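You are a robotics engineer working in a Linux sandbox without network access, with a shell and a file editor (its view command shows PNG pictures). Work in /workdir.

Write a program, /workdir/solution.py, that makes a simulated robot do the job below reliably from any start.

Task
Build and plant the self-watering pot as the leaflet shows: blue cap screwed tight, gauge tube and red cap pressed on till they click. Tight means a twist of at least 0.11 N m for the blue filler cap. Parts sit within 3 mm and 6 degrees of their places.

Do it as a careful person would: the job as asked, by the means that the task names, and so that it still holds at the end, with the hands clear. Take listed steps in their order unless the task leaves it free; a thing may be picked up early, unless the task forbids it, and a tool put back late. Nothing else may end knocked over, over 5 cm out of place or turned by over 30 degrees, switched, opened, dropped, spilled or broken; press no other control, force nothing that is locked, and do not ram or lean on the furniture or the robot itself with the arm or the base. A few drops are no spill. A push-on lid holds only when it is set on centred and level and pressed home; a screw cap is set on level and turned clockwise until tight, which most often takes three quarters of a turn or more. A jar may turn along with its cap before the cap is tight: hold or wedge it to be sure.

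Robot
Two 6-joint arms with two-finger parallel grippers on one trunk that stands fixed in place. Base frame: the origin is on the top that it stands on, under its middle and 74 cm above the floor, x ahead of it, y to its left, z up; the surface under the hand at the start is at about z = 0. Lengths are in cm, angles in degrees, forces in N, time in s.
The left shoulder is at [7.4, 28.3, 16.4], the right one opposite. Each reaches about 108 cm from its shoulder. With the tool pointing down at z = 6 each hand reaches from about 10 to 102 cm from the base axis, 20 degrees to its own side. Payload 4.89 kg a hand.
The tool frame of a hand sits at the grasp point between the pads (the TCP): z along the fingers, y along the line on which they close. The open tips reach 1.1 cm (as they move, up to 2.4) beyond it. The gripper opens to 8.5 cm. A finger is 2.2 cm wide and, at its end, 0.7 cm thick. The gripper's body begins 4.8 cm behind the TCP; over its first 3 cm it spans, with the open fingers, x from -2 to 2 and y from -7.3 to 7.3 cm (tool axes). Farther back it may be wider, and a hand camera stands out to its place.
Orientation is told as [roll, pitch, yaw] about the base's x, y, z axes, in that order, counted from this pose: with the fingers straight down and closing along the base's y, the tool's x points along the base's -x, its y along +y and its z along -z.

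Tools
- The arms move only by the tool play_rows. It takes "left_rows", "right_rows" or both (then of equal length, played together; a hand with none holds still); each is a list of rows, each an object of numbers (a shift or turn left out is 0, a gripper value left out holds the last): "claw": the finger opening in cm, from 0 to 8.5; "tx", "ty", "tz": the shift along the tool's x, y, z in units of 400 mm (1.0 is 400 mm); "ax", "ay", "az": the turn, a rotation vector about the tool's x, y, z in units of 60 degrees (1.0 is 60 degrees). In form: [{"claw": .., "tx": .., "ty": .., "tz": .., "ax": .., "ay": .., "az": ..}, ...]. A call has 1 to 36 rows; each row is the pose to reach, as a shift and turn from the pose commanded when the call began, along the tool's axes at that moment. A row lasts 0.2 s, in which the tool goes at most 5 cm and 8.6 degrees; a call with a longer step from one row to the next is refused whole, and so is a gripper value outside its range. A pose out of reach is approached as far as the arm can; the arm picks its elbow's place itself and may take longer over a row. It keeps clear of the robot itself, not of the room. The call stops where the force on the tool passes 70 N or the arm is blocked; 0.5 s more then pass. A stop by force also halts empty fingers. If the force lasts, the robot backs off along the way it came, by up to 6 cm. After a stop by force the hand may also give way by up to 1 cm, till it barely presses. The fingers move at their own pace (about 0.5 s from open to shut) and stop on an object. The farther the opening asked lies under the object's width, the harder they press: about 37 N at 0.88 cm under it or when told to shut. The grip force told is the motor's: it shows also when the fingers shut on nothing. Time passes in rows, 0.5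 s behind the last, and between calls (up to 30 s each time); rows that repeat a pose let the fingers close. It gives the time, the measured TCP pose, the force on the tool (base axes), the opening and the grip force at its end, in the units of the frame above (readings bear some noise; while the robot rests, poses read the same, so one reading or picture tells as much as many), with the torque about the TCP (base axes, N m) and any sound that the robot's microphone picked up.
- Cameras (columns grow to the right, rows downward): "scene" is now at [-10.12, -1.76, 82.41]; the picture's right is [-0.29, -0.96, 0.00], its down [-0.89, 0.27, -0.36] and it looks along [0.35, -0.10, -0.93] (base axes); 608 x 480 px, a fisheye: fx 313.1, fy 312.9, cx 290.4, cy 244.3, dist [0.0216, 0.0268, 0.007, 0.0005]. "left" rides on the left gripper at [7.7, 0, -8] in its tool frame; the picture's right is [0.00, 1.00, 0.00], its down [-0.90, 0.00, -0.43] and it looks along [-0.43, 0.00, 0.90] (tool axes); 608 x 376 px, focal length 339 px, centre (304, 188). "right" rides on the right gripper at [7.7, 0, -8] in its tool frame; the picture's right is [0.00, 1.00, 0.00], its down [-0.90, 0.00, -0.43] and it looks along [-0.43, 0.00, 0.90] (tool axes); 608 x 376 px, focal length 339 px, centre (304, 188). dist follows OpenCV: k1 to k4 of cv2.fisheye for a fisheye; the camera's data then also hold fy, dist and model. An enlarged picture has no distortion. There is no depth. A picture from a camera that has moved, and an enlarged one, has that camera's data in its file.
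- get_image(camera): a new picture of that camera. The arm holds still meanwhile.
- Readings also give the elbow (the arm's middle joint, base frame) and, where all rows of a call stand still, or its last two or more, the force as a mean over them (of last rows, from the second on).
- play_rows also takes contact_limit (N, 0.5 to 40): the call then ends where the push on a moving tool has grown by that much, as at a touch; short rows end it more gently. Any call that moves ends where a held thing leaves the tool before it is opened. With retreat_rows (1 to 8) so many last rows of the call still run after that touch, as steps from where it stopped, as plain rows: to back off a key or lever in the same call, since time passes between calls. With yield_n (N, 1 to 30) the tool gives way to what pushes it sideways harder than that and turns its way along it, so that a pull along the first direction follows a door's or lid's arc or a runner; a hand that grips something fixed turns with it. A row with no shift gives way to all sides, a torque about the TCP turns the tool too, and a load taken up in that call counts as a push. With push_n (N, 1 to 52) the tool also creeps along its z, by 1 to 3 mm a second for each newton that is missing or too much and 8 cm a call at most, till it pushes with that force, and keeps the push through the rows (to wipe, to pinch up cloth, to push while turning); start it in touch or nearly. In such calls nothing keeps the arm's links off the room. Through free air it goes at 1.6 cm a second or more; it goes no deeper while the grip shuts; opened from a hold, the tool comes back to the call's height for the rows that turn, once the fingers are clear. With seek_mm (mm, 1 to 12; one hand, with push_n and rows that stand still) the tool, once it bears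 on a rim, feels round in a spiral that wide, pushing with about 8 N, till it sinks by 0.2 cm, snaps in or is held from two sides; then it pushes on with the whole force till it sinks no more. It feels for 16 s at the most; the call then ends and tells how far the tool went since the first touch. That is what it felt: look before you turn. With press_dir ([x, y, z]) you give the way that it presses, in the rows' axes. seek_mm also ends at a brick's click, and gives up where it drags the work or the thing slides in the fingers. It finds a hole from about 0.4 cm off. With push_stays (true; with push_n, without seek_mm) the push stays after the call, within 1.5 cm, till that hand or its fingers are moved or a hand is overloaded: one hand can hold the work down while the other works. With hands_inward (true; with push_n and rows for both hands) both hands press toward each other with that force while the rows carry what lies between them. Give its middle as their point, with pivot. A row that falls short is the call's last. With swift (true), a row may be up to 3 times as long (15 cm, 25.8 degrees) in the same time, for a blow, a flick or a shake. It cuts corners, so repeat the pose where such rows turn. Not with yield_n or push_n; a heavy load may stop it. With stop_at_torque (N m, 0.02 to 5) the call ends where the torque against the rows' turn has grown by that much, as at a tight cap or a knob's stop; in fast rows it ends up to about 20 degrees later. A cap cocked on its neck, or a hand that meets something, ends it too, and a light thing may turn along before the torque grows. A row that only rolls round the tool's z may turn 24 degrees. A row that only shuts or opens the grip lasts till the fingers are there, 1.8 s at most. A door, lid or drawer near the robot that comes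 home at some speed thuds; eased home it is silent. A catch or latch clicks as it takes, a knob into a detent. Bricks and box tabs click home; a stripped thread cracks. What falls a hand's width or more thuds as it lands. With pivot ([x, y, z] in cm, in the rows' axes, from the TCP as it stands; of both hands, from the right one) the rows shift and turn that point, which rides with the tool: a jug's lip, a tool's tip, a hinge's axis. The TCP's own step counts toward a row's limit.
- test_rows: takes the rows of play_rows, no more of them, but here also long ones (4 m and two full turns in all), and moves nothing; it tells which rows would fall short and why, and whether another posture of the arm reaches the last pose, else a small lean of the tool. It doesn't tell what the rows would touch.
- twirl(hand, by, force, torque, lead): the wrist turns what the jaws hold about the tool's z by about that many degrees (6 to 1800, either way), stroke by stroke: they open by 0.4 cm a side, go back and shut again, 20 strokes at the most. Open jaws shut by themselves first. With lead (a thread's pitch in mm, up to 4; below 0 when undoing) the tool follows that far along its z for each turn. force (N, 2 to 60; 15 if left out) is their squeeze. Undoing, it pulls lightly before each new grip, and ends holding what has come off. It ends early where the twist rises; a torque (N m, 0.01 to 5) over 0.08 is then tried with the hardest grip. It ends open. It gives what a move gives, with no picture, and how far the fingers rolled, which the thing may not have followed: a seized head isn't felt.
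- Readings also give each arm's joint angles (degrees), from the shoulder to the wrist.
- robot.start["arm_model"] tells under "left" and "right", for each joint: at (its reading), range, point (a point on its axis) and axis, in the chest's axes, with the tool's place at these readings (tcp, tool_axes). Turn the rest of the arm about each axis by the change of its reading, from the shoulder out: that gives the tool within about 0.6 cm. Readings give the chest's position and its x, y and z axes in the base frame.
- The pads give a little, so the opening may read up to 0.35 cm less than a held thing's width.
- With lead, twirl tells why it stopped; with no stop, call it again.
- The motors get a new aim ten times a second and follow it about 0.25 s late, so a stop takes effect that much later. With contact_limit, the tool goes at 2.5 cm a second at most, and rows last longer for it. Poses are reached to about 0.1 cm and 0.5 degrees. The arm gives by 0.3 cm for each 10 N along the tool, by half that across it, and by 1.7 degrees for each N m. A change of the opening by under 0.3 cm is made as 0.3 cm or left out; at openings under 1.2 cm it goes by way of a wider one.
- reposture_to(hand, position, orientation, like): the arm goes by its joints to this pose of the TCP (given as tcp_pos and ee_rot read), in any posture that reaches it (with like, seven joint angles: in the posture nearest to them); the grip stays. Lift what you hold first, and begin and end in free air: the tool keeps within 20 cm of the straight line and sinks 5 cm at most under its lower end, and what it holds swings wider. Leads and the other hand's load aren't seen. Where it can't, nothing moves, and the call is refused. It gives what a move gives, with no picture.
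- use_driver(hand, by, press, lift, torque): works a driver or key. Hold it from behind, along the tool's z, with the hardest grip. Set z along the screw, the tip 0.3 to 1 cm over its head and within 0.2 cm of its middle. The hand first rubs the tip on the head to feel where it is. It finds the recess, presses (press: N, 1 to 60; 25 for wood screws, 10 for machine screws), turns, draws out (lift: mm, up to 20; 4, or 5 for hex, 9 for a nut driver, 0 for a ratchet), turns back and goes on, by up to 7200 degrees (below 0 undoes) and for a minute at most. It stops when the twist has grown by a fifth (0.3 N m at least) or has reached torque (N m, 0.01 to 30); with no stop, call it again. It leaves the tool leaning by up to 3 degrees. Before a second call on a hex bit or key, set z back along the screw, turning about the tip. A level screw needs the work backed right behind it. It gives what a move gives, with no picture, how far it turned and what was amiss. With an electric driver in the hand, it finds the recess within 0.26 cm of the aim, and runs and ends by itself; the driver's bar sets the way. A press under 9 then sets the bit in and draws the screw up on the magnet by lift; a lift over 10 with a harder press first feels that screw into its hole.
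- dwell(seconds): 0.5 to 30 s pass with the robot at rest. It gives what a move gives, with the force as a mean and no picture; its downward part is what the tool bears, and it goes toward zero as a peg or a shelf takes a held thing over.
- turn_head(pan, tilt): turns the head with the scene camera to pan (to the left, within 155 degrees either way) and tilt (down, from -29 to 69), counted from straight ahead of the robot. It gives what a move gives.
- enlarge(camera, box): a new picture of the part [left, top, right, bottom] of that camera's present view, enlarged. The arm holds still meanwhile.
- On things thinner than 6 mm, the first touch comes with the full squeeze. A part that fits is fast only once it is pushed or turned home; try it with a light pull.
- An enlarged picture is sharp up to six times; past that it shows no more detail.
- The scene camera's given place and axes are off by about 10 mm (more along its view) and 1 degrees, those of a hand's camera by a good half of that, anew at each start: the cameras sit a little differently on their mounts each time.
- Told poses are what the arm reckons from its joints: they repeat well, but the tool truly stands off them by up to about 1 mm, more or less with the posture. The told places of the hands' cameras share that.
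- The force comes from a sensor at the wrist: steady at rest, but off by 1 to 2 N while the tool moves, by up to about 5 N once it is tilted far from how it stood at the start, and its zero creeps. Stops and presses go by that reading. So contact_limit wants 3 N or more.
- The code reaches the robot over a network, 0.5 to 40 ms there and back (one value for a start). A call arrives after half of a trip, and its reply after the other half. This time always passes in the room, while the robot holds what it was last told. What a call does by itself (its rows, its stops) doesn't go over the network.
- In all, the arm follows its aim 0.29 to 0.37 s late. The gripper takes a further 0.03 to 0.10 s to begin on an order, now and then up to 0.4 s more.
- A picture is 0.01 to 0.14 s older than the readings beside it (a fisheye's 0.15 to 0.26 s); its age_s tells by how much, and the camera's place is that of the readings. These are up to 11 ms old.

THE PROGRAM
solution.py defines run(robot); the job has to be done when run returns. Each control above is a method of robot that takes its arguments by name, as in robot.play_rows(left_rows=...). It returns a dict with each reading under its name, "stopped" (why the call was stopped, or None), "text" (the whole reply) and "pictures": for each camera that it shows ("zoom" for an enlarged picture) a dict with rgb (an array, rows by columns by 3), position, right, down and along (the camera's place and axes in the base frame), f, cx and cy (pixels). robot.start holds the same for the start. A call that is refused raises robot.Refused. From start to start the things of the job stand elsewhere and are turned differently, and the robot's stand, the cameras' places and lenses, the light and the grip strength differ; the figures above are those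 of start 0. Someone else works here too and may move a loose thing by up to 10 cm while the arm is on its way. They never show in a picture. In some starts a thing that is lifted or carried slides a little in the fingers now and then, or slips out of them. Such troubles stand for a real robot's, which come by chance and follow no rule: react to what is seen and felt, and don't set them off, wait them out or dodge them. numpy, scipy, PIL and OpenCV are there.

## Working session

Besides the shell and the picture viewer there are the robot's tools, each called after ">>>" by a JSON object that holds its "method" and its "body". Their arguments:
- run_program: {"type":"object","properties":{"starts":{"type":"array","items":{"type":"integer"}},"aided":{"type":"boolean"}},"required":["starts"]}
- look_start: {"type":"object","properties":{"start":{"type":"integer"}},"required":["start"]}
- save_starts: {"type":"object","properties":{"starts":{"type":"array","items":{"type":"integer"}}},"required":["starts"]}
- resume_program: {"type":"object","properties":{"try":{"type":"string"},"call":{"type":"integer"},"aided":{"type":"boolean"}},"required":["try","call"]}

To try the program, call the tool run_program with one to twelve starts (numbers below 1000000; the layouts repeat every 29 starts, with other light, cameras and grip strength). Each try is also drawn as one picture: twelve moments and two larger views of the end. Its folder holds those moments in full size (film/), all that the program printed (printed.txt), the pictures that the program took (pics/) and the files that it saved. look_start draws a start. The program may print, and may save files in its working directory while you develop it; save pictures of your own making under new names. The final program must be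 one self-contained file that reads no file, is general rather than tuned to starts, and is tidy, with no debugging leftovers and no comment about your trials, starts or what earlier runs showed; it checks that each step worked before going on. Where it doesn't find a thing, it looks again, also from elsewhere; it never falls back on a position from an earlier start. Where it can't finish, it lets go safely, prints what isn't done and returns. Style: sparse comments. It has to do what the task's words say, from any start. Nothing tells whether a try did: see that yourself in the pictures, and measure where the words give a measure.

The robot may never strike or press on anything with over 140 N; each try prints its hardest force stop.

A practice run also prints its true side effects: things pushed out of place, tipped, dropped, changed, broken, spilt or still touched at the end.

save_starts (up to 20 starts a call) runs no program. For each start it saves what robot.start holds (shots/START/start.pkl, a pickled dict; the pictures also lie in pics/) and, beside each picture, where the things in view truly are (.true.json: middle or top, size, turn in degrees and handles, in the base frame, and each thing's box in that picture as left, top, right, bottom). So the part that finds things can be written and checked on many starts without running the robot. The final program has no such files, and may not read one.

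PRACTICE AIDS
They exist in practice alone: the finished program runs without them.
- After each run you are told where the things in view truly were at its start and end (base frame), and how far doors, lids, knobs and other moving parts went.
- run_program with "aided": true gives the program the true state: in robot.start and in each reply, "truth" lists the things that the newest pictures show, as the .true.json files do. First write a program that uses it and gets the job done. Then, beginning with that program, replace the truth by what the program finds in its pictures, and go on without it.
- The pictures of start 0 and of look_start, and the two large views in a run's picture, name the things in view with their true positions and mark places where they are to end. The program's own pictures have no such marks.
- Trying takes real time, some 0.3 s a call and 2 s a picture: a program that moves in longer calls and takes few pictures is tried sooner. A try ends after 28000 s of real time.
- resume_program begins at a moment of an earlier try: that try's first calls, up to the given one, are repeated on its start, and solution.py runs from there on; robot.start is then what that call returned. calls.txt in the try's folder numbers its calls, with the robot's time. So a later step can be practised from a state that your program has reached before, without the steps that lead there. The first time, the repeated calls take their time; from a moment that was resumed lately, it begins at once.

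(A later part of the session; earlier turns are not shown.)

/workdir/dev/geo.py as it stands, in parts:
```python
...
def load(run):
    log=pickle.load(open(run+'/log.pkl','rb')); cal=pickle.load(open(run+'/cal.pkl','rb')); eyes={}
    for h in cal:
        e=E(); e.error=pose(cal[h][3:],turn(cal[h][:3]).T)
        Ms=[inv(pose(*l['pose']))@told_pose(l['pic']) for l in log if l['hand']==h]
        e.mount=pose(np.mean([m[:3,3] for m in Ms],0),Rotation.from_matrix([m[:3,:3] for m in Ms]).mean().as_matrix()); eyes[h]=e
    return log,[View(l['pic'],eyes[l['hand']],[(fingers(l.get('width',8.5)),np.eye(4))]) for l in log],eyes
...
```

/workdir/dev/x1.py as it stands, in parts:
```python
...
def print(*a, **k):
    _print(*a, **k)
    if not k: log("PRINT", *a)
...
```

View /workdir/start0/pics/000_scene.png

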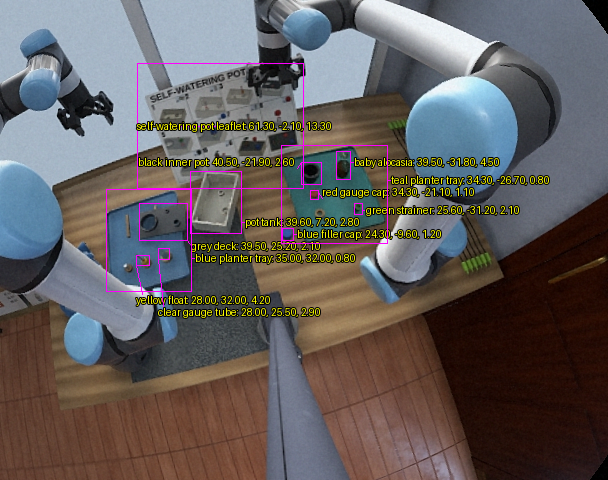

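```bash
cd /workdir && for s in 2 4; do echo "#### $s"; grep -v "note_holder\|note_furn\| spot " runs/018_start$s/log.txt | cut -c1-230 | tail -62; done; ls runs/018_start4
```

```text
#### 2
 128.7 grasp gauge tube left Clearing 88>0 lean 64 yaw -45 twist 4 room 0.83 G [-1.45  0.    5.52] 4.0s
 141.2 #67 refit TUBE q0.52 p1.00 n460 at [14.15  9.65  0.92] d [ 0.06 -0.03  0.09] r [ 1.4  1.4 -0.4] t90
 150.1   l play_rows {'contact_limit': 5} tcp [17.99  5.71  2.42] F [-0.2 -3.   1. ] M [ 0.05 -0.09 -0.33] w 4.28 
 150.1 #68 refit TUBE q0.61 p1.00 n460 at [14.12  9.65  0.93] d [-0.03  0.    0.01] r [ 0.1  0.1 -0.1] t90
 152.8   grip 0.64 -> 1.85 22.0 F [-0.4 -2.6  1.3]
 155.0 #69 check_hold TUBE q0.56 p1.00 n386 at [14.11  9.66  2.66] d [-0.01  0.    0.03] r [-0.2  0.1 -0. ] t90
 156.5 PRINT gauge tube play_rows was refused (row 6 steps farther than a row can; nothing moved)
 195.1 PRINT gauge tube found tilt 90
 195.1 no grasp right gauge tube
 203.2 no grasp left gauge tube
 203.2 no grasp left gauge tube
 217.0 no grasp right gauge tube
 217.0 PRINT gauge tube no way to grip the gauge tube
 228.2   grip 10.53 -> 8.53 0.1 F [ 0.   0.5 -0.1]
 230.6 no grasp right gauge tube
 235.1 no grasp left gauge tube
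 235.1 no grasp left gauge tube
 249.7   l play_rows {} tcp [41.59 45.95 45.16] F [ 0.4 -2.  -0.2] M [ 0.25  0.06 -0.15] w 8.47  heard: thud
 249.7 no grasp right gauge tube
 249.7 PRINT gauge tube no way to grip the gauge tube
 262.2 no grasp right gauge tube
 266.7 no grasp left gauge tube
 266.7 no grasp left gauge tube
 280.9 no grasp right gauge tube
 280.9 PRINT gauge tube no way to grip the gauge tube
 293.5 no grasp right gauge tube
 297.9 no grasp left gauge tube
 297.9 no grasp left gauge tube
 312.4 no grasp right gauge tube
 312.4 PRINT gauge tube no way to grip the gauge tube
 325.4 no grasp right gauge tube
 329.9 no grasp left gauge tube
 329.9 no grasp left gauge tube
 344.5 no grasp right gauge tube
 344.5 PRINT gauge tube no way to grip the gauge tube
 357.2 no grasp right gauge tube
 361.7 no grasp left gauge tube
 361.7 no grasp left gauge tube
 376.7 no grasp right gauge tube
 376.7 PRINT gauge tube no way to grip the gauge tube
 389.8 no grasp right gauge tube
 394.5 no grasp left gauge tube
 394.5 no grasp left gauge tube
 409.6 no grasp right gauge tube
 409.6 PRINT gauge tube no way to grip the gauge tube
 422.2 == red cap
 422.2 grasp red cap right Clearing 0>90 lean 24 yaw -90 twist -77 room 0.76 G [0.   0.98 2.9 ] 3.7s
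 432.4 #125 refit RED_CAP q0.87 p0.64 n186 at [ 32.85 -45.11   0.  ] d [ 0.03 -0.05  0.  ] r [0. 0. 0.] t0
 440.3   r play_rows {'contact_limit': 5} tcp [ 32.89 -44.18   2.92] F [0.8 0.7 1.1] M [-0.02  0.08 -0.05] w 4.8 
 440.3 #126 refit RED_CAP q0.88 p0.48 n178 at [ 32.83 -45.15   0.  ] d [-0.02 -0.03  0.  ] r [0. 0. 0.] t0
 443.0   grip 1.24 -> 2.4 22.0 F [0.3 0.6 0.9]
 445.4 #127 check_hold RED_CAP q0.87 p0.36 n138 at [ 32.83 -45.11   1.86] d [-0.01  0.01 -0.04] r [-0.   0.1  0. ] t0
 445.4 PRINT x red cap no way to set the red cap down
 456.7 #128 check_hold RED_CAP q0.82 p0.21 n140 at [15.99 -8.08  2.96] d [ 0.   -0.   -0.01] r [-0.  -0.2 -0. ] t0
 457.6   r play_rows {} tcp [15.3  -8.7   4.48] F [-0.1 -0.7 -1.1] M [ 0.1  -0.06  0.03] w 2.4  right hand out of reach, approached as far as the arm can: row 1 (row 1: the arm would meet the robot's body; short by 0.6 cm and 0.0 
 458.4   r play_rows {} tcp [15.31 -8.7   4.5 ] F [-0.1 -0.6 -1.3] M [ 0.1  -0.06  0.03] w 2.4  right hand out of reach, approached as far as the arm can: row 1 (row 1: the arm would meet the robot's body; short by 0.6 cm and 0.0 
 459.2   r play_rows {} tcp [15.31 -8.7   4.5 ] F [-0.3 -0.9 -0.9] M [ 0.12 -0.07  0.04] w 2.4  right hand out of reach, approached as far as the arm can: row 1 (row 1: the arm would meet the robot's body; short by 0.6 cm and 0.0 
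 460.1   r play_rows {} tcp [15.31 -8.7   4.5 ] F [ 0.1 -1.  -1. ] M [ 0.15 -0.02  0.05] w 2.4  right hand out of reach, approached as far as the arm can: row 1 (row 1: the arm would meet the robot's body; short by 0.6 cm and 0.0 
 460.9   r play_rows {} tcp [15.31 -8.7   4.5 ] F [ 0.1 -0.9 -1.2] M [ 0.13 -0.03  0.06] w 2.4  right hand out of reach, approached as far as the arm can: row 1 (row 1: the arm would meet the robot's body; short by 0.6 cm and 0.0 
 461.6   r play_rows {} tcp [15.31 -8.7   4.5 ] F [ 0.1 -0.7 -1. ] M [ 0.1  -0.02  0.05] w 2.4  right hand out of reach, approached as far as the arm can: row 1 (row 1: the arm would meet the robot's body; short by 0.6 cm and 0.0 
 463.1   r play_rows {'contact_limit': 4} tcp [15.28 -8.7   4.41] F [ 0.1 -0.5 -0.7] M [ 0.06 -0.01  0.03] w 2.4  right hand out of reach, approached as far as the arm can: row 4 (row 4: the arm would meet the robot's body; short 
 464.5   grip 3.24 -> 3.2 0.1 F [ 0.2 -0.9 -1. ]
#### 4
 159.3 PRINT inner pot found tilt 81
 159.3 grasp inner pot left Clearing 81>0 lean 33 yaw -90 twist -97 room 0.73 G [-0.89  0.    3.9 ] 1.6s
 174.4 #74 refit POT q0.16 p0.46 n342 at [35.9  14.52  2.45] d [ 0.22 -0.44  0.2 ] r [-5.5  0.   1. ] t87
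 174.4 PRINT inner pot the inner pot is not where it was
 183.4 PRINT inner pot found tilt 75
 183.4 grasp inner pot left Clearing 75>0 lean 37 yaw 46 twist 91 room 1.00 G [-0.99  0.26  4.32] 1.1s
 195.3 #88 refit POT q0.07 p0.14 n344 at [50.04  3.65  2.18] d [0.07 0.05 0.17] r [ 3.7 -2.7 -5. ] t80
 195.3 PRINT inner pot the inner pot is not where it was
 203.4 PRINT inner pot found tilt 75
 213.2 no grasp right inner pot
 220.1 no grasp left inner pot
 226.8 grasp inner pot right Clearing 75>79 lean 5 yaw -125 twist -139 room 1.00 G [-1.57  0.    4.08] 0.7s
 235.7 #98 refit POT q0.09 p0.15 n229 at [ 60.15 -14.31   1.97] d [ 0.3   0.09 -0.04] r [-0.8  0.6  0.3] t74
 235.7 PRINT inner pot the inner pot is not where it was
 246.4 PRINT inner pot found tilt 77
 246.4 no grasp right inner pot
 261.9 no grasp left inner pot
 268.7 grasp inner pot right Clearing 77>79 lean 11 yaw 118 twist 98 room 1.00 G [-1.19  0.    3.84] 0.7s
 274.3   r play_rows {} tcp [56.93 -6.6  14.62] F [-3.1 -2.4  4. ] M [ 0.09 -0.3  -0.09] w 7.99 stopped in row 20 (right hand): the force on the tool passed its limit at 70 N (the readings are from after th stops so far: 1, the ha
 274.3 PRINT inner pot the right hand did not get there (stopped in row 20 (right hand): the force on the tool passed its limit at 70 N (the readings are from after the stop); the commanded pose is now the measured one)
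 276.8   r play_rows {} tcp [56.94 -6.7  18.64] F [ 0.5  0.  -0.8] M [0.04 0.06 0.  ] w 8.04  stops so far: 1, the hardest at 70 N
 276.8 grasp inner pot right Clearing 77>0 lean 37 yaw 118 twist 80 room 1.00 G [-1.02  0.    4.67] 0.5s
 280.0   r play_rows {} tcp [57.08 -3.32 12.27] F [-4.8 -0.8 -0.6] M [-0.07 -0.27  0.24] w 8.16 stopped in row 10 (right hand): the force on the tool passed its limit at 73 N (the readings are from after th stops so far: 2, the ha
 280.0 PRINT inner pot the right hand did not get there (stopped in row 10 (right hand): the force on the tool passed its limit at 73 N (the readings are from after the stop); the commanded pose is now the measured one)
 282.4   r play_rows {} tcp [57.21 -3.32 16.28] F [-1.7 -1.2 -1.2] M [-0.02 -0.25  0.19] w 8.04  stops so far: 2, the hardest at 73 N
 282.4 grasp inner pot right Clearing 77>0 lean 37 yaw 118 twist 80 room 1.00 G [-1.02  0.    4.67] 0.5s
 284.1   r play_rows {} tcp [57.36 -3.2  14.9 ] F [-3.6 -1.2  1.7] M [ 0.03 -0.33  0.23] w 8.04 stopped in row 3 (right hand): the force on the tool passed its limit at 70 N (the readings are from after the stops so far: 3, the ha
 284.1 PRINT inner pot the right hand did not get there (stopped in row 3 (right hand): the force on the tool passed its limit at 70 N (the readings are from after the stop); the commanded pose is now the measured one)
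 286.5   r play_rows {} tcp [57.33 -3.17 18.91] F [-2.3 -0.9 -0.6] M [-0.01 -0.27  0.22] w 8.04  stops so far: 3, the hardest at 73 N
 286.5 grasp inner pot right Clearing 77>0 lean 37 yaw 118 twist 80 room 1.00 G [-1.02  0.    4.67] 0.5s
 288.7   r play_rows {} tcp [57.41 -2.89 13.8 ] F [-4.9 -1.3 -0.2] M [-0.03 -0.29  0.26] w 8.12 stopped in row 5 (right hand): the force on the tool passed its limit at 70 N (the readings are from after the stops so far: 4, the ha
 288.7 PRINT inner pot the right hand did not get there (stopped in row 5 (right hand): the force on the tool passed its limit at 70 N (the readings are from after the stop); the commanded pose is now the measured one)
 291.1   r play_rows {} tcp [57.46 -2.85 17.83] F [-2.3 -0.7 -0.6] M [-0.04 -0.26  0.21] w 8.04  stops so far: 4, the hardest at 73 N
 291.1 == plant
 291.1 grasp plant right Clearing 0>86 lean 24 yaw -18 twist -21 room 0.83 G [-0.19 -0.73  5.44] 3.0s
 300.0   r play_rows {} tcp [ 38.09 -30.26  13.2 ] F [-0.8 -0.1 -0.3] M [-0.04 -0.09  0.06] w 6.52  stops so far: 4, the hardest at 73 N
 301.2   r play_rows {} tcp [ 38.1  -30.27  12.78] F [-0.4  0.2  0. ] M [-0.09 -0.03  0.05] w 6.52  stops so far: 4, the hardest at 73 N
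 301.2 #112 refit PLANT q0.70 p0.48 n293 at [ 38.88 -30.51   0.4 ] d [ 0.14 -0.01  0.  ] r [ 0.   0.  -0.8] t0
 302.6   r play_rows {} tcp [ 38.17 -30.21  12.7 ] F [-0.8 -0.1  0.1] M [-0.06 -0.08  0.07] w 6.52  stops so far: 4, the hardest at 73 N
 310.2   r play_rows {'contact_limit': 5} tcp [ 38.23 -30.25   5.89] F [-0.6 -0.6  0.4] M [ 0.02 -0.04  0.09] w 6.52  stops so far: 4, the hardest at 73 N
 310.2 #113 refit PLANT q0.73 p0.46 n218 at [ 38.9  -30.54   0.4 ] d [ 0.02 -0.03  0.  ] r [0.  0.  0.2] t0
 311.6   r play_rows {} tcp [ 38.26 -30.31   5.87] F [-0.8 -0.2  0.2] M [-0.04 -0.07  0.06] w 6.52  stops so far: 4, the hardest at 73 N
 313.0   r play_rows {} tcp [ 38.26 -30.31   5.91] F [-0.6 -0.3  0.9] M [-0.06 -0.11  0.07] w 4.05  stops so far: 4, the hardest at 73 N
 313.0   grip 2.90 -> 4.05 28.6 F [-0.6 -0.3  0.9]
 315.3   r play_rows {} tcp [ 38.23 -30.29   7.73] F [-0.7  0.  -1.1] M [-0.07 -0.12  0.04] w 4.05  stops so far: 4, the hardest at 73 N
 315.3 #114 check_hold PLANT q0.66 p0.38 n186 at [ 38.9  -30.52   2.24] d [-0.04  0.01 -0.01] r [0.  0.  0.1] t0
 316.9   r play_rows {} tcp [ 38.13 -30.26  12.38] F [-0.5 -0.4 -1.1] M [-0.04 -0.09  0.04] w 4.05  stops so far: 4, the hardest at 73 N
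 322.3   r play_rows {} tcp [16.98 -0.97 12.26] F [-3.8 -1.8  1.3] M [ 0.34 -0.41  0.27] w 4.05  stops so far: 4, the hardest at 73 N
 323.8   r play_rows {} tcp [17.   -0.95  6.68] F [-4.4 -3.5 32.6] M [-0.15 -0.39  0.33] w 4.0  stops so far: 4, the hardest at 73 N
 325.1   r play_rows {} tcp [17.13 -1.08  6.5 ] F [-0.5 -6.4 50.9] M [-0.65 -0.62  0.45] w 3.96  stops so far: 4, the hardest at 73 N
 326.3   r play_rows {} tcp [17.08 -1.    6.48] F [  2.6 -10.6  68.6] M [-0.97 -0.72  0.4 ] w 4.0  stops so far: 4, the hardest at 73 N
 327.1   r play_rows {} tcp [17.09 -1.    6.5 ] F [-4.3 -1.3  7.9] M [ 0.21 -0.39  0.37] w 3.96 stopped in row 2 (right hand): the force on the tool passed its limit at 76 N (the readings are from after the stops so far: 5, the ha
 327.1 PRINT x plant the right hand did not get there (stopped in row 2 (right hand): the force on the tool passed its limit at 76 N (the readings are from after the stop); the commanded pose is now the measured one)
 329.6   r play_rows {} tcp [17.09 -1.03 10.42] F [-4.  -1.3  0.7] M [ 0.23 -0.37  0.32] w 3.96  stops so far: 5, the hardest at 76 N
 330.9   r play_rows {} tcp [17.09 -1.03 11.67] F [-3.8 -1.4  0.6] M [ 0.24 -0.33  0.29] w 3.96  stops so far: 5, the hardest at 76 N
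 334.6   r play_rows {'contact_limit': 4} tcp [17.07 -1.06  6.69] F [-3.8 -1.6  3. ] M [ 0.32 -0.43  0.34] w 3.96 stopped in row 16 (right hand): the force on the tool changed by as much as was asked; the commanded pose now  stops
 336.1   r play_rows {} tcp [17.07 -1.06  6.69] F [-4.4 -1.3  1.9] M [ 0.33 -0.44  0.37] w 4.96  stops so far: 5, the hardest at 76 N
 336.1   grip 4.90 -> 4.96 0.1 F [-4.4 -1.3  1.9]
 339.0   r play_rows {} tcp [19.33  2.87  9.08] F [-4.2 -1.4  1.2] M [ 0.24 -0.39  0.34] w 4.96  stops so far: 5, the hardest at 76 N
 340.4   r play_rows {} tcp [19.31  2.89 13.55] F [-4.5 -1.5  0.9] M [ 0.23 -0.39  0.37] w 4.96  stops so far: 5, the hardest at 76 N
 345.1   r play_rows {} tcp [ 41.43 -46.27  44.98] F [-0.5  0.2  0.4] M [ 0.04 -0.11 -0.02] w 8.53  stops so far: 5, the hardest at 76 N
 346.4   r play_rows {} tcp [ 41.42 -46.26  45.  ] F [-0.2 -0.1  0.9] M [ 0.08 -0.11 -0.03] w 8.53  stops so far: 5, the hardest at 76 N
calls.txt
film
film.png
log.txt
ov
pics
printed.txt
solution.py
```

```bash
cd /workdir && ls shots | wc -l && python3 - <<'E'
import json,glob,numpy as np
rows=[]
for d in sorted(glob.glob('shots/*'),key=lambda s:int(s.split('/')[1])):
    T={}
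    for f in glob.glob(d+'/pics/*.true.json'):
        j=json.load(open(f))
        for t in (j if isinstance(j,list) else j.get('things',[])):
            T[t['name']]=t
    if d.endswith('/0'):
        for t in T.values(): print(t)
    def g(k):
        t=[v for n,v in T.items() if k in n]
        if not t: return '-'
        t=t[0]; m=t.get('middle') or t.get('top'); return '%5.1f,%5.1f,%4.1f'%tuple(m)+('/%4.0f'%t['turn'] if k in('leaflet','tray') and isinstance(t.get('turn'),(int,float)) else '')
    print(d.split('/')[1].rjust(3),'leaf',g('leaflet'),'tank',g('tank'),'btray',g('blue planter'),'ttray',g('teal'),'str',g('strainer'),'blue',g('blue filler'),'red',g('red g'))
E
```

```text
40
{'name': 'pot tank', 'centre': [39.6, 7.2, 2.8], 'size': [17.0, 10.5, 5.6], 'yaw': 155.0, 'tilt': 0, 'foot_top_z': [0.0, 5.6]}
{'name': 'yellow float', 'centre': [28.0, 32.0, 4.2], 'size': [1.6, 1.6, 7.5], 'yaw': -90.0, 'tilt': 0, 'foot_top_z': [0.4, 7.9]}
{'name': 'grey deck', 'centre': [39.5, 25.2, 2.1], 'size': [15.6, 9.1, 1.7], 'yaw': -97.0, 'tilt': 2, 'foot_top_z': [1.0, 3.2]}
{'name': 'green strainer', 'centre': [25.6, -31.2, 2.1], 'size': [2.2, 2.2, 3.3], 'yaw': 73.0, 'tilt': 0, 'foot_top_z': [0.4, 3.7]}
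{'name': 'black inner pot', 'centre': [40.5, -21.9, 2.6], 'size': [5.6, 5.6, 4.3], 'yaw': -92.0, 'tilt': 0, 'foot_top_z': [0.4, 4.7]}
{'name': 'baby alocasia', 'centre': [39.5, -31.8, 4.5], 'size': [4.1, 7.5, 8.2], 'yaw': -92.0, 'tilt': 0, 'foot_top_z': [0.4, 8.6]}
{'name': 'blue filler cap', 'centre': [24.3, -9.6, 1.2], 'size': [3.0, 3.0, 2.3], 'yaw': -23.0, 'tilt': 0, 'foot_top_z': [0.0, 2.3]}
{'name': 'clear gauge tube', 'centre': [28.0, 25.5, 2.9], 'size': [1.8, 1.8, 5.0], 'yaw': -90.0, 'tilt': 0, 'foot_top_z': [0.4, 5.4]}
{'name': 'red gauge cap', 'centre': [34.3, -21.1, 1.1], 'size': [2.4, 2.4, 1.4], 'yaw': -79.0, 'tilt': 0, 'foot_top_z': [0.4, 1.8]}
{'name': 'self-watering pot leaflet', 'centre': [61.3, -2.1, 13.3], 'size': [42.0, 19.3, 26.5], 'yaw': -88.0, 'tilt': 0, 'foot_top_z': [0.0, 26.5], 'box': [0, 3, 185, 295]}
{'name': 'teal planter tray', 'centre': [34.3, -26.7, 0.8], 'size': [25.0, 29.0, 1.6], 'yaw': -92.0, 'tilt': 0, 'foot_top_z': [0.0, 1.6]}
{'name': 'blue planter tray', 'centre': [35.0, 32.0, 0.8], 'size': [25.0, 29.0, 1.6], 'yaw': -90.0, 'tilt': 0, 'foot_top_z': [0.0, 1.6]}Traceback (most recent call last):
  File "<stdin>", line 15, in <module>
  File "<stdin>", line 14, in g
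TypeError: 'NoneType' object is not iterable
```

```bash
cd /workdir && python3 - <<'E'
import json,glob,numpy as np
for d in sorted(glob.glob('shots/*'),key=lambda s:int(s.split('/')[1]))[:29]:
    T={}
    for f in glob.glob(d+'/pics/*.true.json'):
        j=json.load(open(f))
        for t in (j if isinstance(j,list) else j.get('things',[])):
            T[t['name']]=t
    def g(k,y=False):
        t=[v for n,v in T.items() if k in n]
        if not t: return '-'
        t=t[0]; return '%4.1f,%5.1f'%tuple(t['centre'][:2])+('/%4.0f'%t['yaw'] if y else '/%.1f'%t['foot_top_z'][0])
    print(d.split('/')[1].rjust(2),'L',g('leaflet',1),'T',g('tank',1),'bt',g('blue planter',1),'tt',g('teal',1),'s',g('strainer'),'b',g('blue filler'),'r',g('red g'))
E
```

```text
 0 L 61.3, -2.1/ -88 T 39.6,  7.2/ 155 bt 35.0, 32.0/ -90 tt 34.3,-26.7/ -92 s 25.6,-31.2/0.4 b 24.3, -9.6/0.0 r 34.3,-21.1/0.4
 1 L 55.5,  3.0/ -90 T 29.4, -0.5/-120 bt 30.0, 32.0/ -90 tt 30.0,-26.0/ -90 s 28.5,-39.4/0.0 b - r 29.9,-22.9/0.4
 2 L 60.5,  3.0/ -90 T 38.1, -2.2/ -95 bt 35.0, 32.0/ -90 tt 35.0,-26.0/ -90 s 26.1, -9.7/0.0 b 27.6,-24.6/0.4 r 32.8,-45.0/0.0
 3 L 55.5,  3.0/ -90 T 36.6,  1.8/ -97 bt 30.0, 32.0/ -90 tt 28.9,-26.6/ -91 s 22.0,-10.2/0.0 b 26.5,-36.0/0.4 r 26.9, -9.5/0.0
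 4 L 60.8,  3.6/ -91 T 36.8,  3.5/  56 bt 35.0, 32.0/ -90 tt 34.1,-25.2/ -93 s 32.4,-20.9/0.4 b 31.2,-15.8/0.4 r 31.9,-32.5/0.4
 5 L 60.5,  3.0/ -90 T 28.7, -0.1/  73 bt 35.0, 32.0/ -90 tt 35.0,-26.0/ -90 s 33.3,-16.4/0.4 b 24.7,-33.5/0.4 r 27.5,-39.8/0.0
 6 L 61.3,  2.9/ -90 T 39.9,  2.4/ -63 bt 35.0, 32.0/ -90 tt 34.6,-25.9/ -89 s 32.3,-31.6/0.4 b 24.7,-36.8/0.4 r 34.0,-21.5/0.4
 7 L 56.0,  4.8/ -89 T 25.5,  0.8/ 130 bt 30.0, 32.0/ -90 tt 28.5,-25.0/ -88 s 24.6,-20.5/0.4 b 27.0,-29.4/0.4 r 27.0,-25.0/0.4
 8 L 60.5,  3.0/ -90 T 37.0,  8.0/  95 bt 35.0, 32.0/ -90 tt 35.0,-26.0/ -90 s 32.9,-30.9/0.4 b 27.6,-45.8/0.0 r 24.3,-36.5/0.4
 9 L 60.5,  3.0/ -90 T 32.0,  4.2/-130 bt 35.0, 32.0/ -90 tt 35.0,-26.0/ -90 s - b - r -
10 L 60.7, -6.2/ -89 T 35.5, -5.3/ -38 bt 35.0, 27.0/ -90 tt 35.0,-31.0/ -90 s 28.2,-33.0/0.4 b 34.5,-26.4/0.4 r -
11 L 61.2,  2.4/ -88 T 36.2,  2.4/-141 bt 35.0, 27.0/ -90 tt 35.0,-31.0/ -90 s 27.8,-17.5/0.0 b 33.2,-40.0/0.4 r 25.3,-38.4/0.4
12 L 60.9,  3.2/ -91 T 31.8,  0.0/  57 bt 35.0, 32.0/ -90 tt 35.0,-26.0/ -90 s 23.1,-34.8/0.4 b 29.9,-43.2/0.0 r 34.3,-19.9/0.4
13 L 60.7,  1.5/ -90 T 38.1,  6.7/  61 bt 35.0, 32.0/ -90 tt 35.0,-26.0/ -90 s 24.6, -9.8/0.0 b 34.2,-23.9/0.4 r 26.2,-16.4/0.4
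14 L 61.1,  0.8/ -91 T 34.7,  4.3/ -18 bt 35.0, 32.0/ -90 tt 35.0,-26.0/ -90 s 32.8,-18.4/0.4 b 23.5,-36.7/0.4 r 30.5, -9.2/0.0
15 L 60.8,  0.6/ -90 T 38.6, -1.4/ 120 bt 35.0, 32.0/ -90 tt 35.0,-26.0/ -90 s 30.2,-16.1/0.4 b 25.8, -8.6/0.0 r 31.0,-30.9/0.4
16 L 60.5,  3.0/ -90 T 29.8,  0.4/   7 bt 35.0, 32.0/ -90 tt 35.0,-26.0/ -90 s 34.3,-16.4/0.4 b 29.6,-44.8/0.0 r 26.3,-10.4/0.0
17 L 56.4,  3.5/ -91 T 24.7,  0.4/  96 bt 29.7, 30.7/ -89 tt 30.0,-26.0/ -90 s - b 28.2,-15.3/0.4 r 29.9,-25.1/0.4
18 L 61.3,  0.0/ -88 T 37.6,  5.6/  -3 bt 34.8, 31.7/ -91 tt 35.0,-26.0/ -90 s 33.5, -9.3/0.0 b 31.8,-15.6/0.4 r 23.0,-34.1/0.4
19 L 61.1,  1.4/ -89 T 34.4, -1.7/ 168 bt 35.0, 32.0/ -90 tt 35.0,-26.0/ -90 s 29.1,-11.7/0.0 b 31.2,-26.9/0.4 r 26.0,-45.6/0.0
20 L 60.5,  3.0/ -90 T 39.7,  0.2/ 131 bt 35.0, 32.0/ -90 tt 34.1,-25.9/ -92 s 30.6,-32.9/0.4 b 26.9, -8.7/0.0 r 26.2,-25.0/0.4
21 L 55.8,  4.5/ -91 T 27.3,  7.8/ 149 bt 30.0, 32.0/ -90 tt 30.0,-26.0/ -90 s - b 20.8,-31.8/0.4 r 29.7,-42.1/0.0
22 L 61.3,  4.4/ -90 T 33.0,  5.0/ 175 bt 35.0, 32.0/ -90 tt 35.0,-26.0/ -90 s 29.9, -9.2/0.0 b 33.8,-17.2/0.4 r 26.4,-28.2/0.4
23 L 61.0,  0.2/ -90 T 28.9,  4.9/  19 bt 35.0, 32.0/ -90 tt 35.0,-26.0/ -90 s 23.2,-31.7/0.4 b 33.2,-15.6/0.4 r 29.9,-36.5/0.4
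24 L 61.4,  2.0/ -90 T 38.5,  4.6/ -15 bt 35.0, 32.0/ -90 tt 35.0,-26.0/ -90 s 33.1,-25.4/0.4 b 34.9,-36.2/0.4 r 25.7, -9.3/0.0
25 L 60.5, -2.0/ -90 T 29.7, -7.0/ 123 bt 35.0, 27.0/ -90 tt 35.0,-31.0/ -90 s - b 31.5,-27.7/0.4 r -
26 L 60.8,  3.2/ -90 T 31.9, -0.4/-149 bt 35.0, 32.0/ -90 tt 35.0,-26.0/ -90 s 31.9,-19.5/0.4 b 34.8,-45.2/0.0 r 23.2,-33.4/0.4
27 L 61.2, -0.7/ -91 T 31.0,  2.7/-135 bt 35.0, 32.0/ -90 tt 35.0,-26.0/ -90 s 33.7,-32.8/0.4 b 23.3,-43.7/0.0 r 30.7,-21.7/0.4
28 L 60.5,  3.0/ -90 T 30.4,  0.2/  16 bt 35.0, 32.0/ -90 tt 33.6,-24.5/ -90 s 31.8,-31.6/0.4 b 30.7,-44.8/0.0 r 31.7,-23.0/0.4
```

View /workdir/runs/018_start4/film.png

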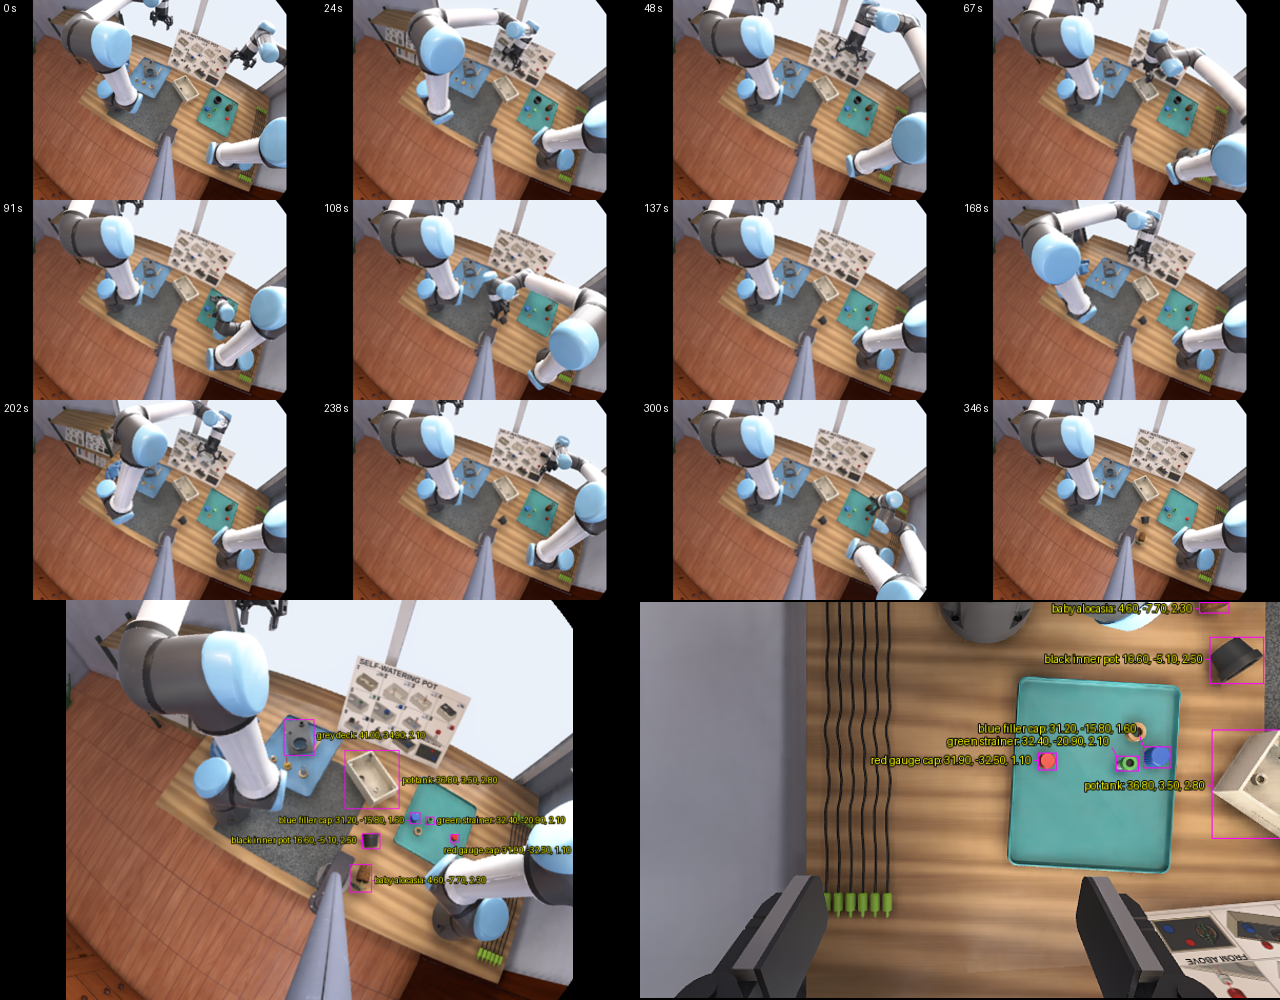

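```bash
cd /workdir && awk '$1>68 && $1<200' runs/018_start4/log.txt | grep -v "note_holder" | cut -c1-170
```

```text
  71.9 #31 note_furniture TRAY q0.57 p1.00 n708 at [ 34.   -25.22   0.  ] d [0.05 0.03 0.  ] r [0.  0.  0.8] t0
  71.9 #36 spot POT q0.87 p0.40 n335 at [ 40.29 -20.57   0.4 ] d [-0.02 -0.05 -0.  ] r [0. 0. 0.] t0
  71.9 #37 spot PLANT q0.54 p0.55 n247 at [ 38.74 -30.5    0.4 ] d [-0.03  0.1  -0.  ] r [ 0.   0.  -2.9] t0
  71.9 #38 spot BLUE_CAP q0.80 p0.57 n264 at [ 31.14 -15.84   0.4 ] d [-0.06  0.07  0.  ] r [0. 0. 0.] t0
  71.9 #39 spot RED_CAP q0.90 p0.64 n174 at [ 31.8  -32.51   0.4 ] d [-0.15 -0.02  0.  ] r [0. 0. 0.] t0
  71.9 #40 spot STRAINER q0.87 p0.76 n172 at [ 32.36 -20.91   0.4 ] d [ 0.03 -0.02  0.  ] r [0. 0. 0.] t0
  71.9 == inner pot
  71.9 grasp inner pot right Clearing 0>79 lean 40 yaw -0 twist -22 room 1.00 G [-1.02  0.    4.67] 0.9s
  81.5 #41 refit POT q0.80 p0.19 n307 at [ 40.36 -20.56   0.4 ] d [0.07 0.01 0.  ] r [0. 0. 0.] t0
  90.6   r play_rows {'contact_limit': 5} tcp [ 39.28 -20.53   5.09] F [-0.2 -0.6  0. ] M [-0.03  0.01  0.13] w 7.99 
  90.6 #42 refit POT q0.77 p0.22 n248 at [ 40.41 -20.54   0.4 ] d [0.05 0.02 0.  ] r [0. 0. 0.] t0
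  93.4   grip 4.40 -> 5.6 30.0 F [-1.   0.   0.7]
  95.7 #43 check_hold POT q0.77 p0.21 n263 at [ 40.39 -20.57   2.16] d [ 0.01 -0.02  0.01] r [ 0.   0.3 -0. ] t0
 103.6 #44 check_hold POT q0.83 p0.48 n263 at [14.99 -5.78  5.1 ] d [ 0.01  0.   -0.01] r [ 0.   0.1 -0. ] t79
 105.0 #45 check_hold POT q0.84 p0.43 n263 at [14.91 -5.75  3.11] d [ 0.  0. -0.] r [-0. -0.  0.] t79
 108.0   r play_rows {'contact_limit': 3} tcp [17.16 -1.94  4.02] F [-2.7 -0.9  1.9] M [ 0.22 -0.39  0.17] w 5.6 stopped in row 12 (right hand): the force on the tool cha
 109.5   grip 6.40 -> 6.48 0.0 F [-2.6 -1.3  1.1]
 111.9 set [14.92 -5.76  2.16] 79.0
 118.5 #46 spot POT q0.19 p0.59 n326 at [15.85 -3.62 -0.  ] d [ 0.03  0.11 -0.  ] r [0. 0. 0.] t0
 118.5 #47 spot POT q0.14 p0.78 n348 at [30.04  7.99 -0.  ] d [-0.29  0.11 -0.  ] r [0. 0. 0.] t0
 118.5 #48 spot POT q0.11 p0.76 n352 at [31.5  10.17 -0.  ] d [ 0.03  0.28 -0.  ] r [0. 0. 0.] t0
 118.5 #49 spot POT q0.17 p0.64 n353 at [30.07 14.99 -0.  ] d [-0.01 -0.21 -0.  ] r [0. 0. 0.] t0
 118.5 #50 spot POT q0.17 p0.53 n304 at [ 36.29 -13.87   0.4 ] d [ 0.09  0.15 -0.  ] r [0. 0. 0.] t0
 118.5 #51 spot POT q0.60 p0.73 n236 at [33.73  9.6   2.11] d [-0.05  0.02 -0.05] r [ 1.1  0.6 -2. ] t78
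 118.5 #52 spot POT q0.65 p0.72 n229 at [35.74 10.67  2.11] d [ 0.07  0.08 -0.05] r [ 1.1  0.6 -2. ] t78
 118.5 #53 spot POT q0.52 p0.63 n212 at [ 34.71 -11.56   2.46] d [-0.06 -0.11 -0.1 ] r [-2.4  1.4 -1.7] t76
 118.5 #54 spot POT q0.61 p0.76 n230 at [28.81  9.36  2.22] d [-0.07 -0.07  0.06] r [ 0.8  1.4 -3.8] t81
 118.5 #55 spot POT q0.61 p0.76 n232 at [30.07 11.24  2.22] d [-0.16 -0.27  0.06] r [1.1 1.2 6.2] t81
 118.5 #56 spot POT q0.20 p0.53 n225 at [15.71 -3.96  4.3 ] d [0.02 0.27 0.  ] r [0. 0. 0.] t180
 118.5 #57 spot POT q0.19 p0.79 n256 at [32.16 10.87  4.3 ] d [ 0.06 -0.03  0.  ] r [0. 0. 0.] t180
 118.5 #58 spot POT q0.15 p0.76 n212 at [33.77 11.71  4.3 ] d [ 0.04 -0.07  0.  ] r [0. 0. 0.] t180
 118.5 #59 spot POT q0.19 p0.60 n256 at [ 36.17 -14.64   4.7 ] d [0.09 0.01 0.  ] r [0. 0. 0.] t180
 118.5 #60 spot POT q0.17 p0.81 n250 at [30.67  8.59  4.3 ] d [-0.04 -0.17  0.  ] r [0. 0. 0.] t180
 118.5 PRINT inner pot found tilt 78
 128.7 no grasp left inner pot
 135.2 no grasp right inner pot
 142.3 grasp inner pot left Clearing 78>79 lean 6 yaw 118 twist 140 room 1.00 G [-1.51  0.    4.64] 0.9s
 150.0 #61 refit POT q0.15 p0.74 n157 at [35.6  10.42  2.2 ] d [-0.14 -0.25  0.09] r [-2.2 -1.1 -4.7] t80
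 150.0 PRINT inner pot the inner pot is not where it was
 159.3 #62 spot POT q0.39 p0.47 n278 at [37.63 30.83  0.4 ] d [ 0.19  0.12 -0.  ] r [0. 0. 0.] t0
 159.3 #63 spot POT q0.13 p0.58 n318 at [29.18  5.69 -0.  ] d [ 0.03 -0.37 -0.  ] r [0. 0. 0.] t0
 159.3 #64 spot POT q0.16 p0.63 n312 at [35.15 16.21 -0.  ] d [-0.06 -0.07 -0.  ] r [0. 0. 0.] t0
 159.3 #65 spot POT q0.14 p0.61 n316 at [30.36  7.98 -0.  ] d [-0.05 -0.1  -0.  ] r [0. 0. 0.] t0
 159.3 #66 spot POT q0.60 p0.43 n233 at [33.91 14.97  2.24] d [-0.04  0.16  0.09] r [-2.4  0.  -0. ] t81
 159.3 #67 spot POT q0.60 p0.37 n234 at [30.98 14.97  2.24] d [0.06 0.17 0.09] r [-2.4 -0.  -0.1] t81
 159.3 #68 spot POT q0.61 p0.41 n236 at [35.68 14.97  2.24] d [-0.03  0.16  0.09] r [-2.4 -0.   0.1] t81
 159.3 #69 spot POT q0.35 p0.48 n219 at [47.92 -0.36  2.12] d [ 0.18  0.08 -0.04] r [-0.9  0.5  2.6] t78
 159.3 #70 spot POT q0.60 p0.38 n233 at [28.43 14.97  2.25] d [-0.09  0.17  0.09] r [-2.4 -0.  -0.1] t81
 159.3 #71 spot POT q0.21 p0.69 n213 at [35.57 16.99  4.3 ] d [-0.14  0.2   0.  ] r [0. 0. 0.] t180
 159.3 #72 spot POT q0.18 p0.64 n228 at [29.97  7.18  4.3 ] d [-0.06  0.24  0.  ] r [0. 0. 0.] t180
 159.3 #73 spot POT q0.18 p0.59 n234 at [28.75  5.37  4.3 ] d [-0.02  0.07  0.  ] r [0. 0. 0.] t180
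 159.3 PRINT inner pot found tilt 81
 159.3 grasp inner pot left Clearing 81>0 lean 33 yaw -90 twist -97 room 0.73 G [-0.89  0.    3.9 ] 1.6s
 174.4 #74 refit POT q0.16 p0.46 n342 at [35.9  14.52  2.45] d [ 0.22 -0.44  0.2 ] r [-5.5  0.   1. ] t87
 174.4 PRINT inner pot the inner pot is not where it was
 183.4 #75 spot POT q0.39 p0.40 n276 at [37.75 31.27  0.4 ] d [ 0.08  0.27 -0.  ] r [0. 0. 0.] t0
 183.4 #76 spot POT q0.13 p0.54 n335 at [29.01  5.94 -0.  ] d [-0.1  -0.23 -0.  ] r [0. 0. 0.] t0
 183.4 #77 spot POT q0.14 p0.56 n312 at [35.49 16.88 -0.  ] d [ 0.07 -0.01 -0.  ] r [0. 0. 0.] t0
 183.4 #78 spot POT q0.12 p0.65 n322 at [32.91 12.03 -0.  ] d [ 0.01  0.18 -0.  ] r [0. 0. 0.] t0
 183.4 #79 spot POT q0.63 p0.63 n243 at [49.97  3.6   2.01] d [-0.01 -0.23 -0.15] r [-3.6  2.  -5.2] t75
 183.4 #80 spot POT q0.33 p0.64 n124 at [48.38  4.81  2.06] d [-0.14  0.05 -0.1 ] r [-2.1  1.8  5. ] t76
 183.4 #81 spot POT q0.51 p0.65 n240 at [51.18  2.75  2.01] d [-0.37  0.01 -0.15] r [-3.1  2.6  4.7] t75
 183.4 #82 spot POT q0.48 p0.49 n241 at [50.51 30.46  2.09] d [-0.1  -0.01 -0.06] r [ 1.5  0.9 -0.7] t77
 183.4 #83 spot POT q0.61 p0.58 n232 at [31.07 12.59  2.29] d [0.12 0.19 0.13] r [ 1.8  3.1 -3.9] t83
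 183.4 #84 spot POT q0.18 p0.71 n183 at [35.61 16.99  4.3 ] d [-0.06  0.22  0.  ] r [0. 0. 0.] t180
 183.4 #85 spot POT q0.14 p0.41 n164 at [45.26  4.19  4.3 ] d [-0.26  0.04  0.  ] r [0. 0. 0.] t180
 183.4 #86 spot POT q0.40 p0.36 n114 at [37.89 30.99  4.7 ] d [ 0.35 -0.14  0.  ] r [0. 0. 0.] t180
 183.4 #87 spot POT q0.18 p0.63 n222 at [51.23  0.56  4.3 ] d [-0.1  0.2  0. ] r [0. 0. 0.] t180
 183.4 PRINT inner pot found tilt 75
 183.4 grasp inner pot left Clearing 75>0 lean 37 yaw 46 twist 91 room 1.00 G [-0.99  0.26  4.32] 1.1s
 195.3 #88 refit POT q0.07 p0.14 n344 at [50.04  3.65  2.18] d [0.07 0.05 0.17] r [ 3.7 -2.7 -5. ] t80
 195.3 PRINT inner pot the inner pot is not where it was
```

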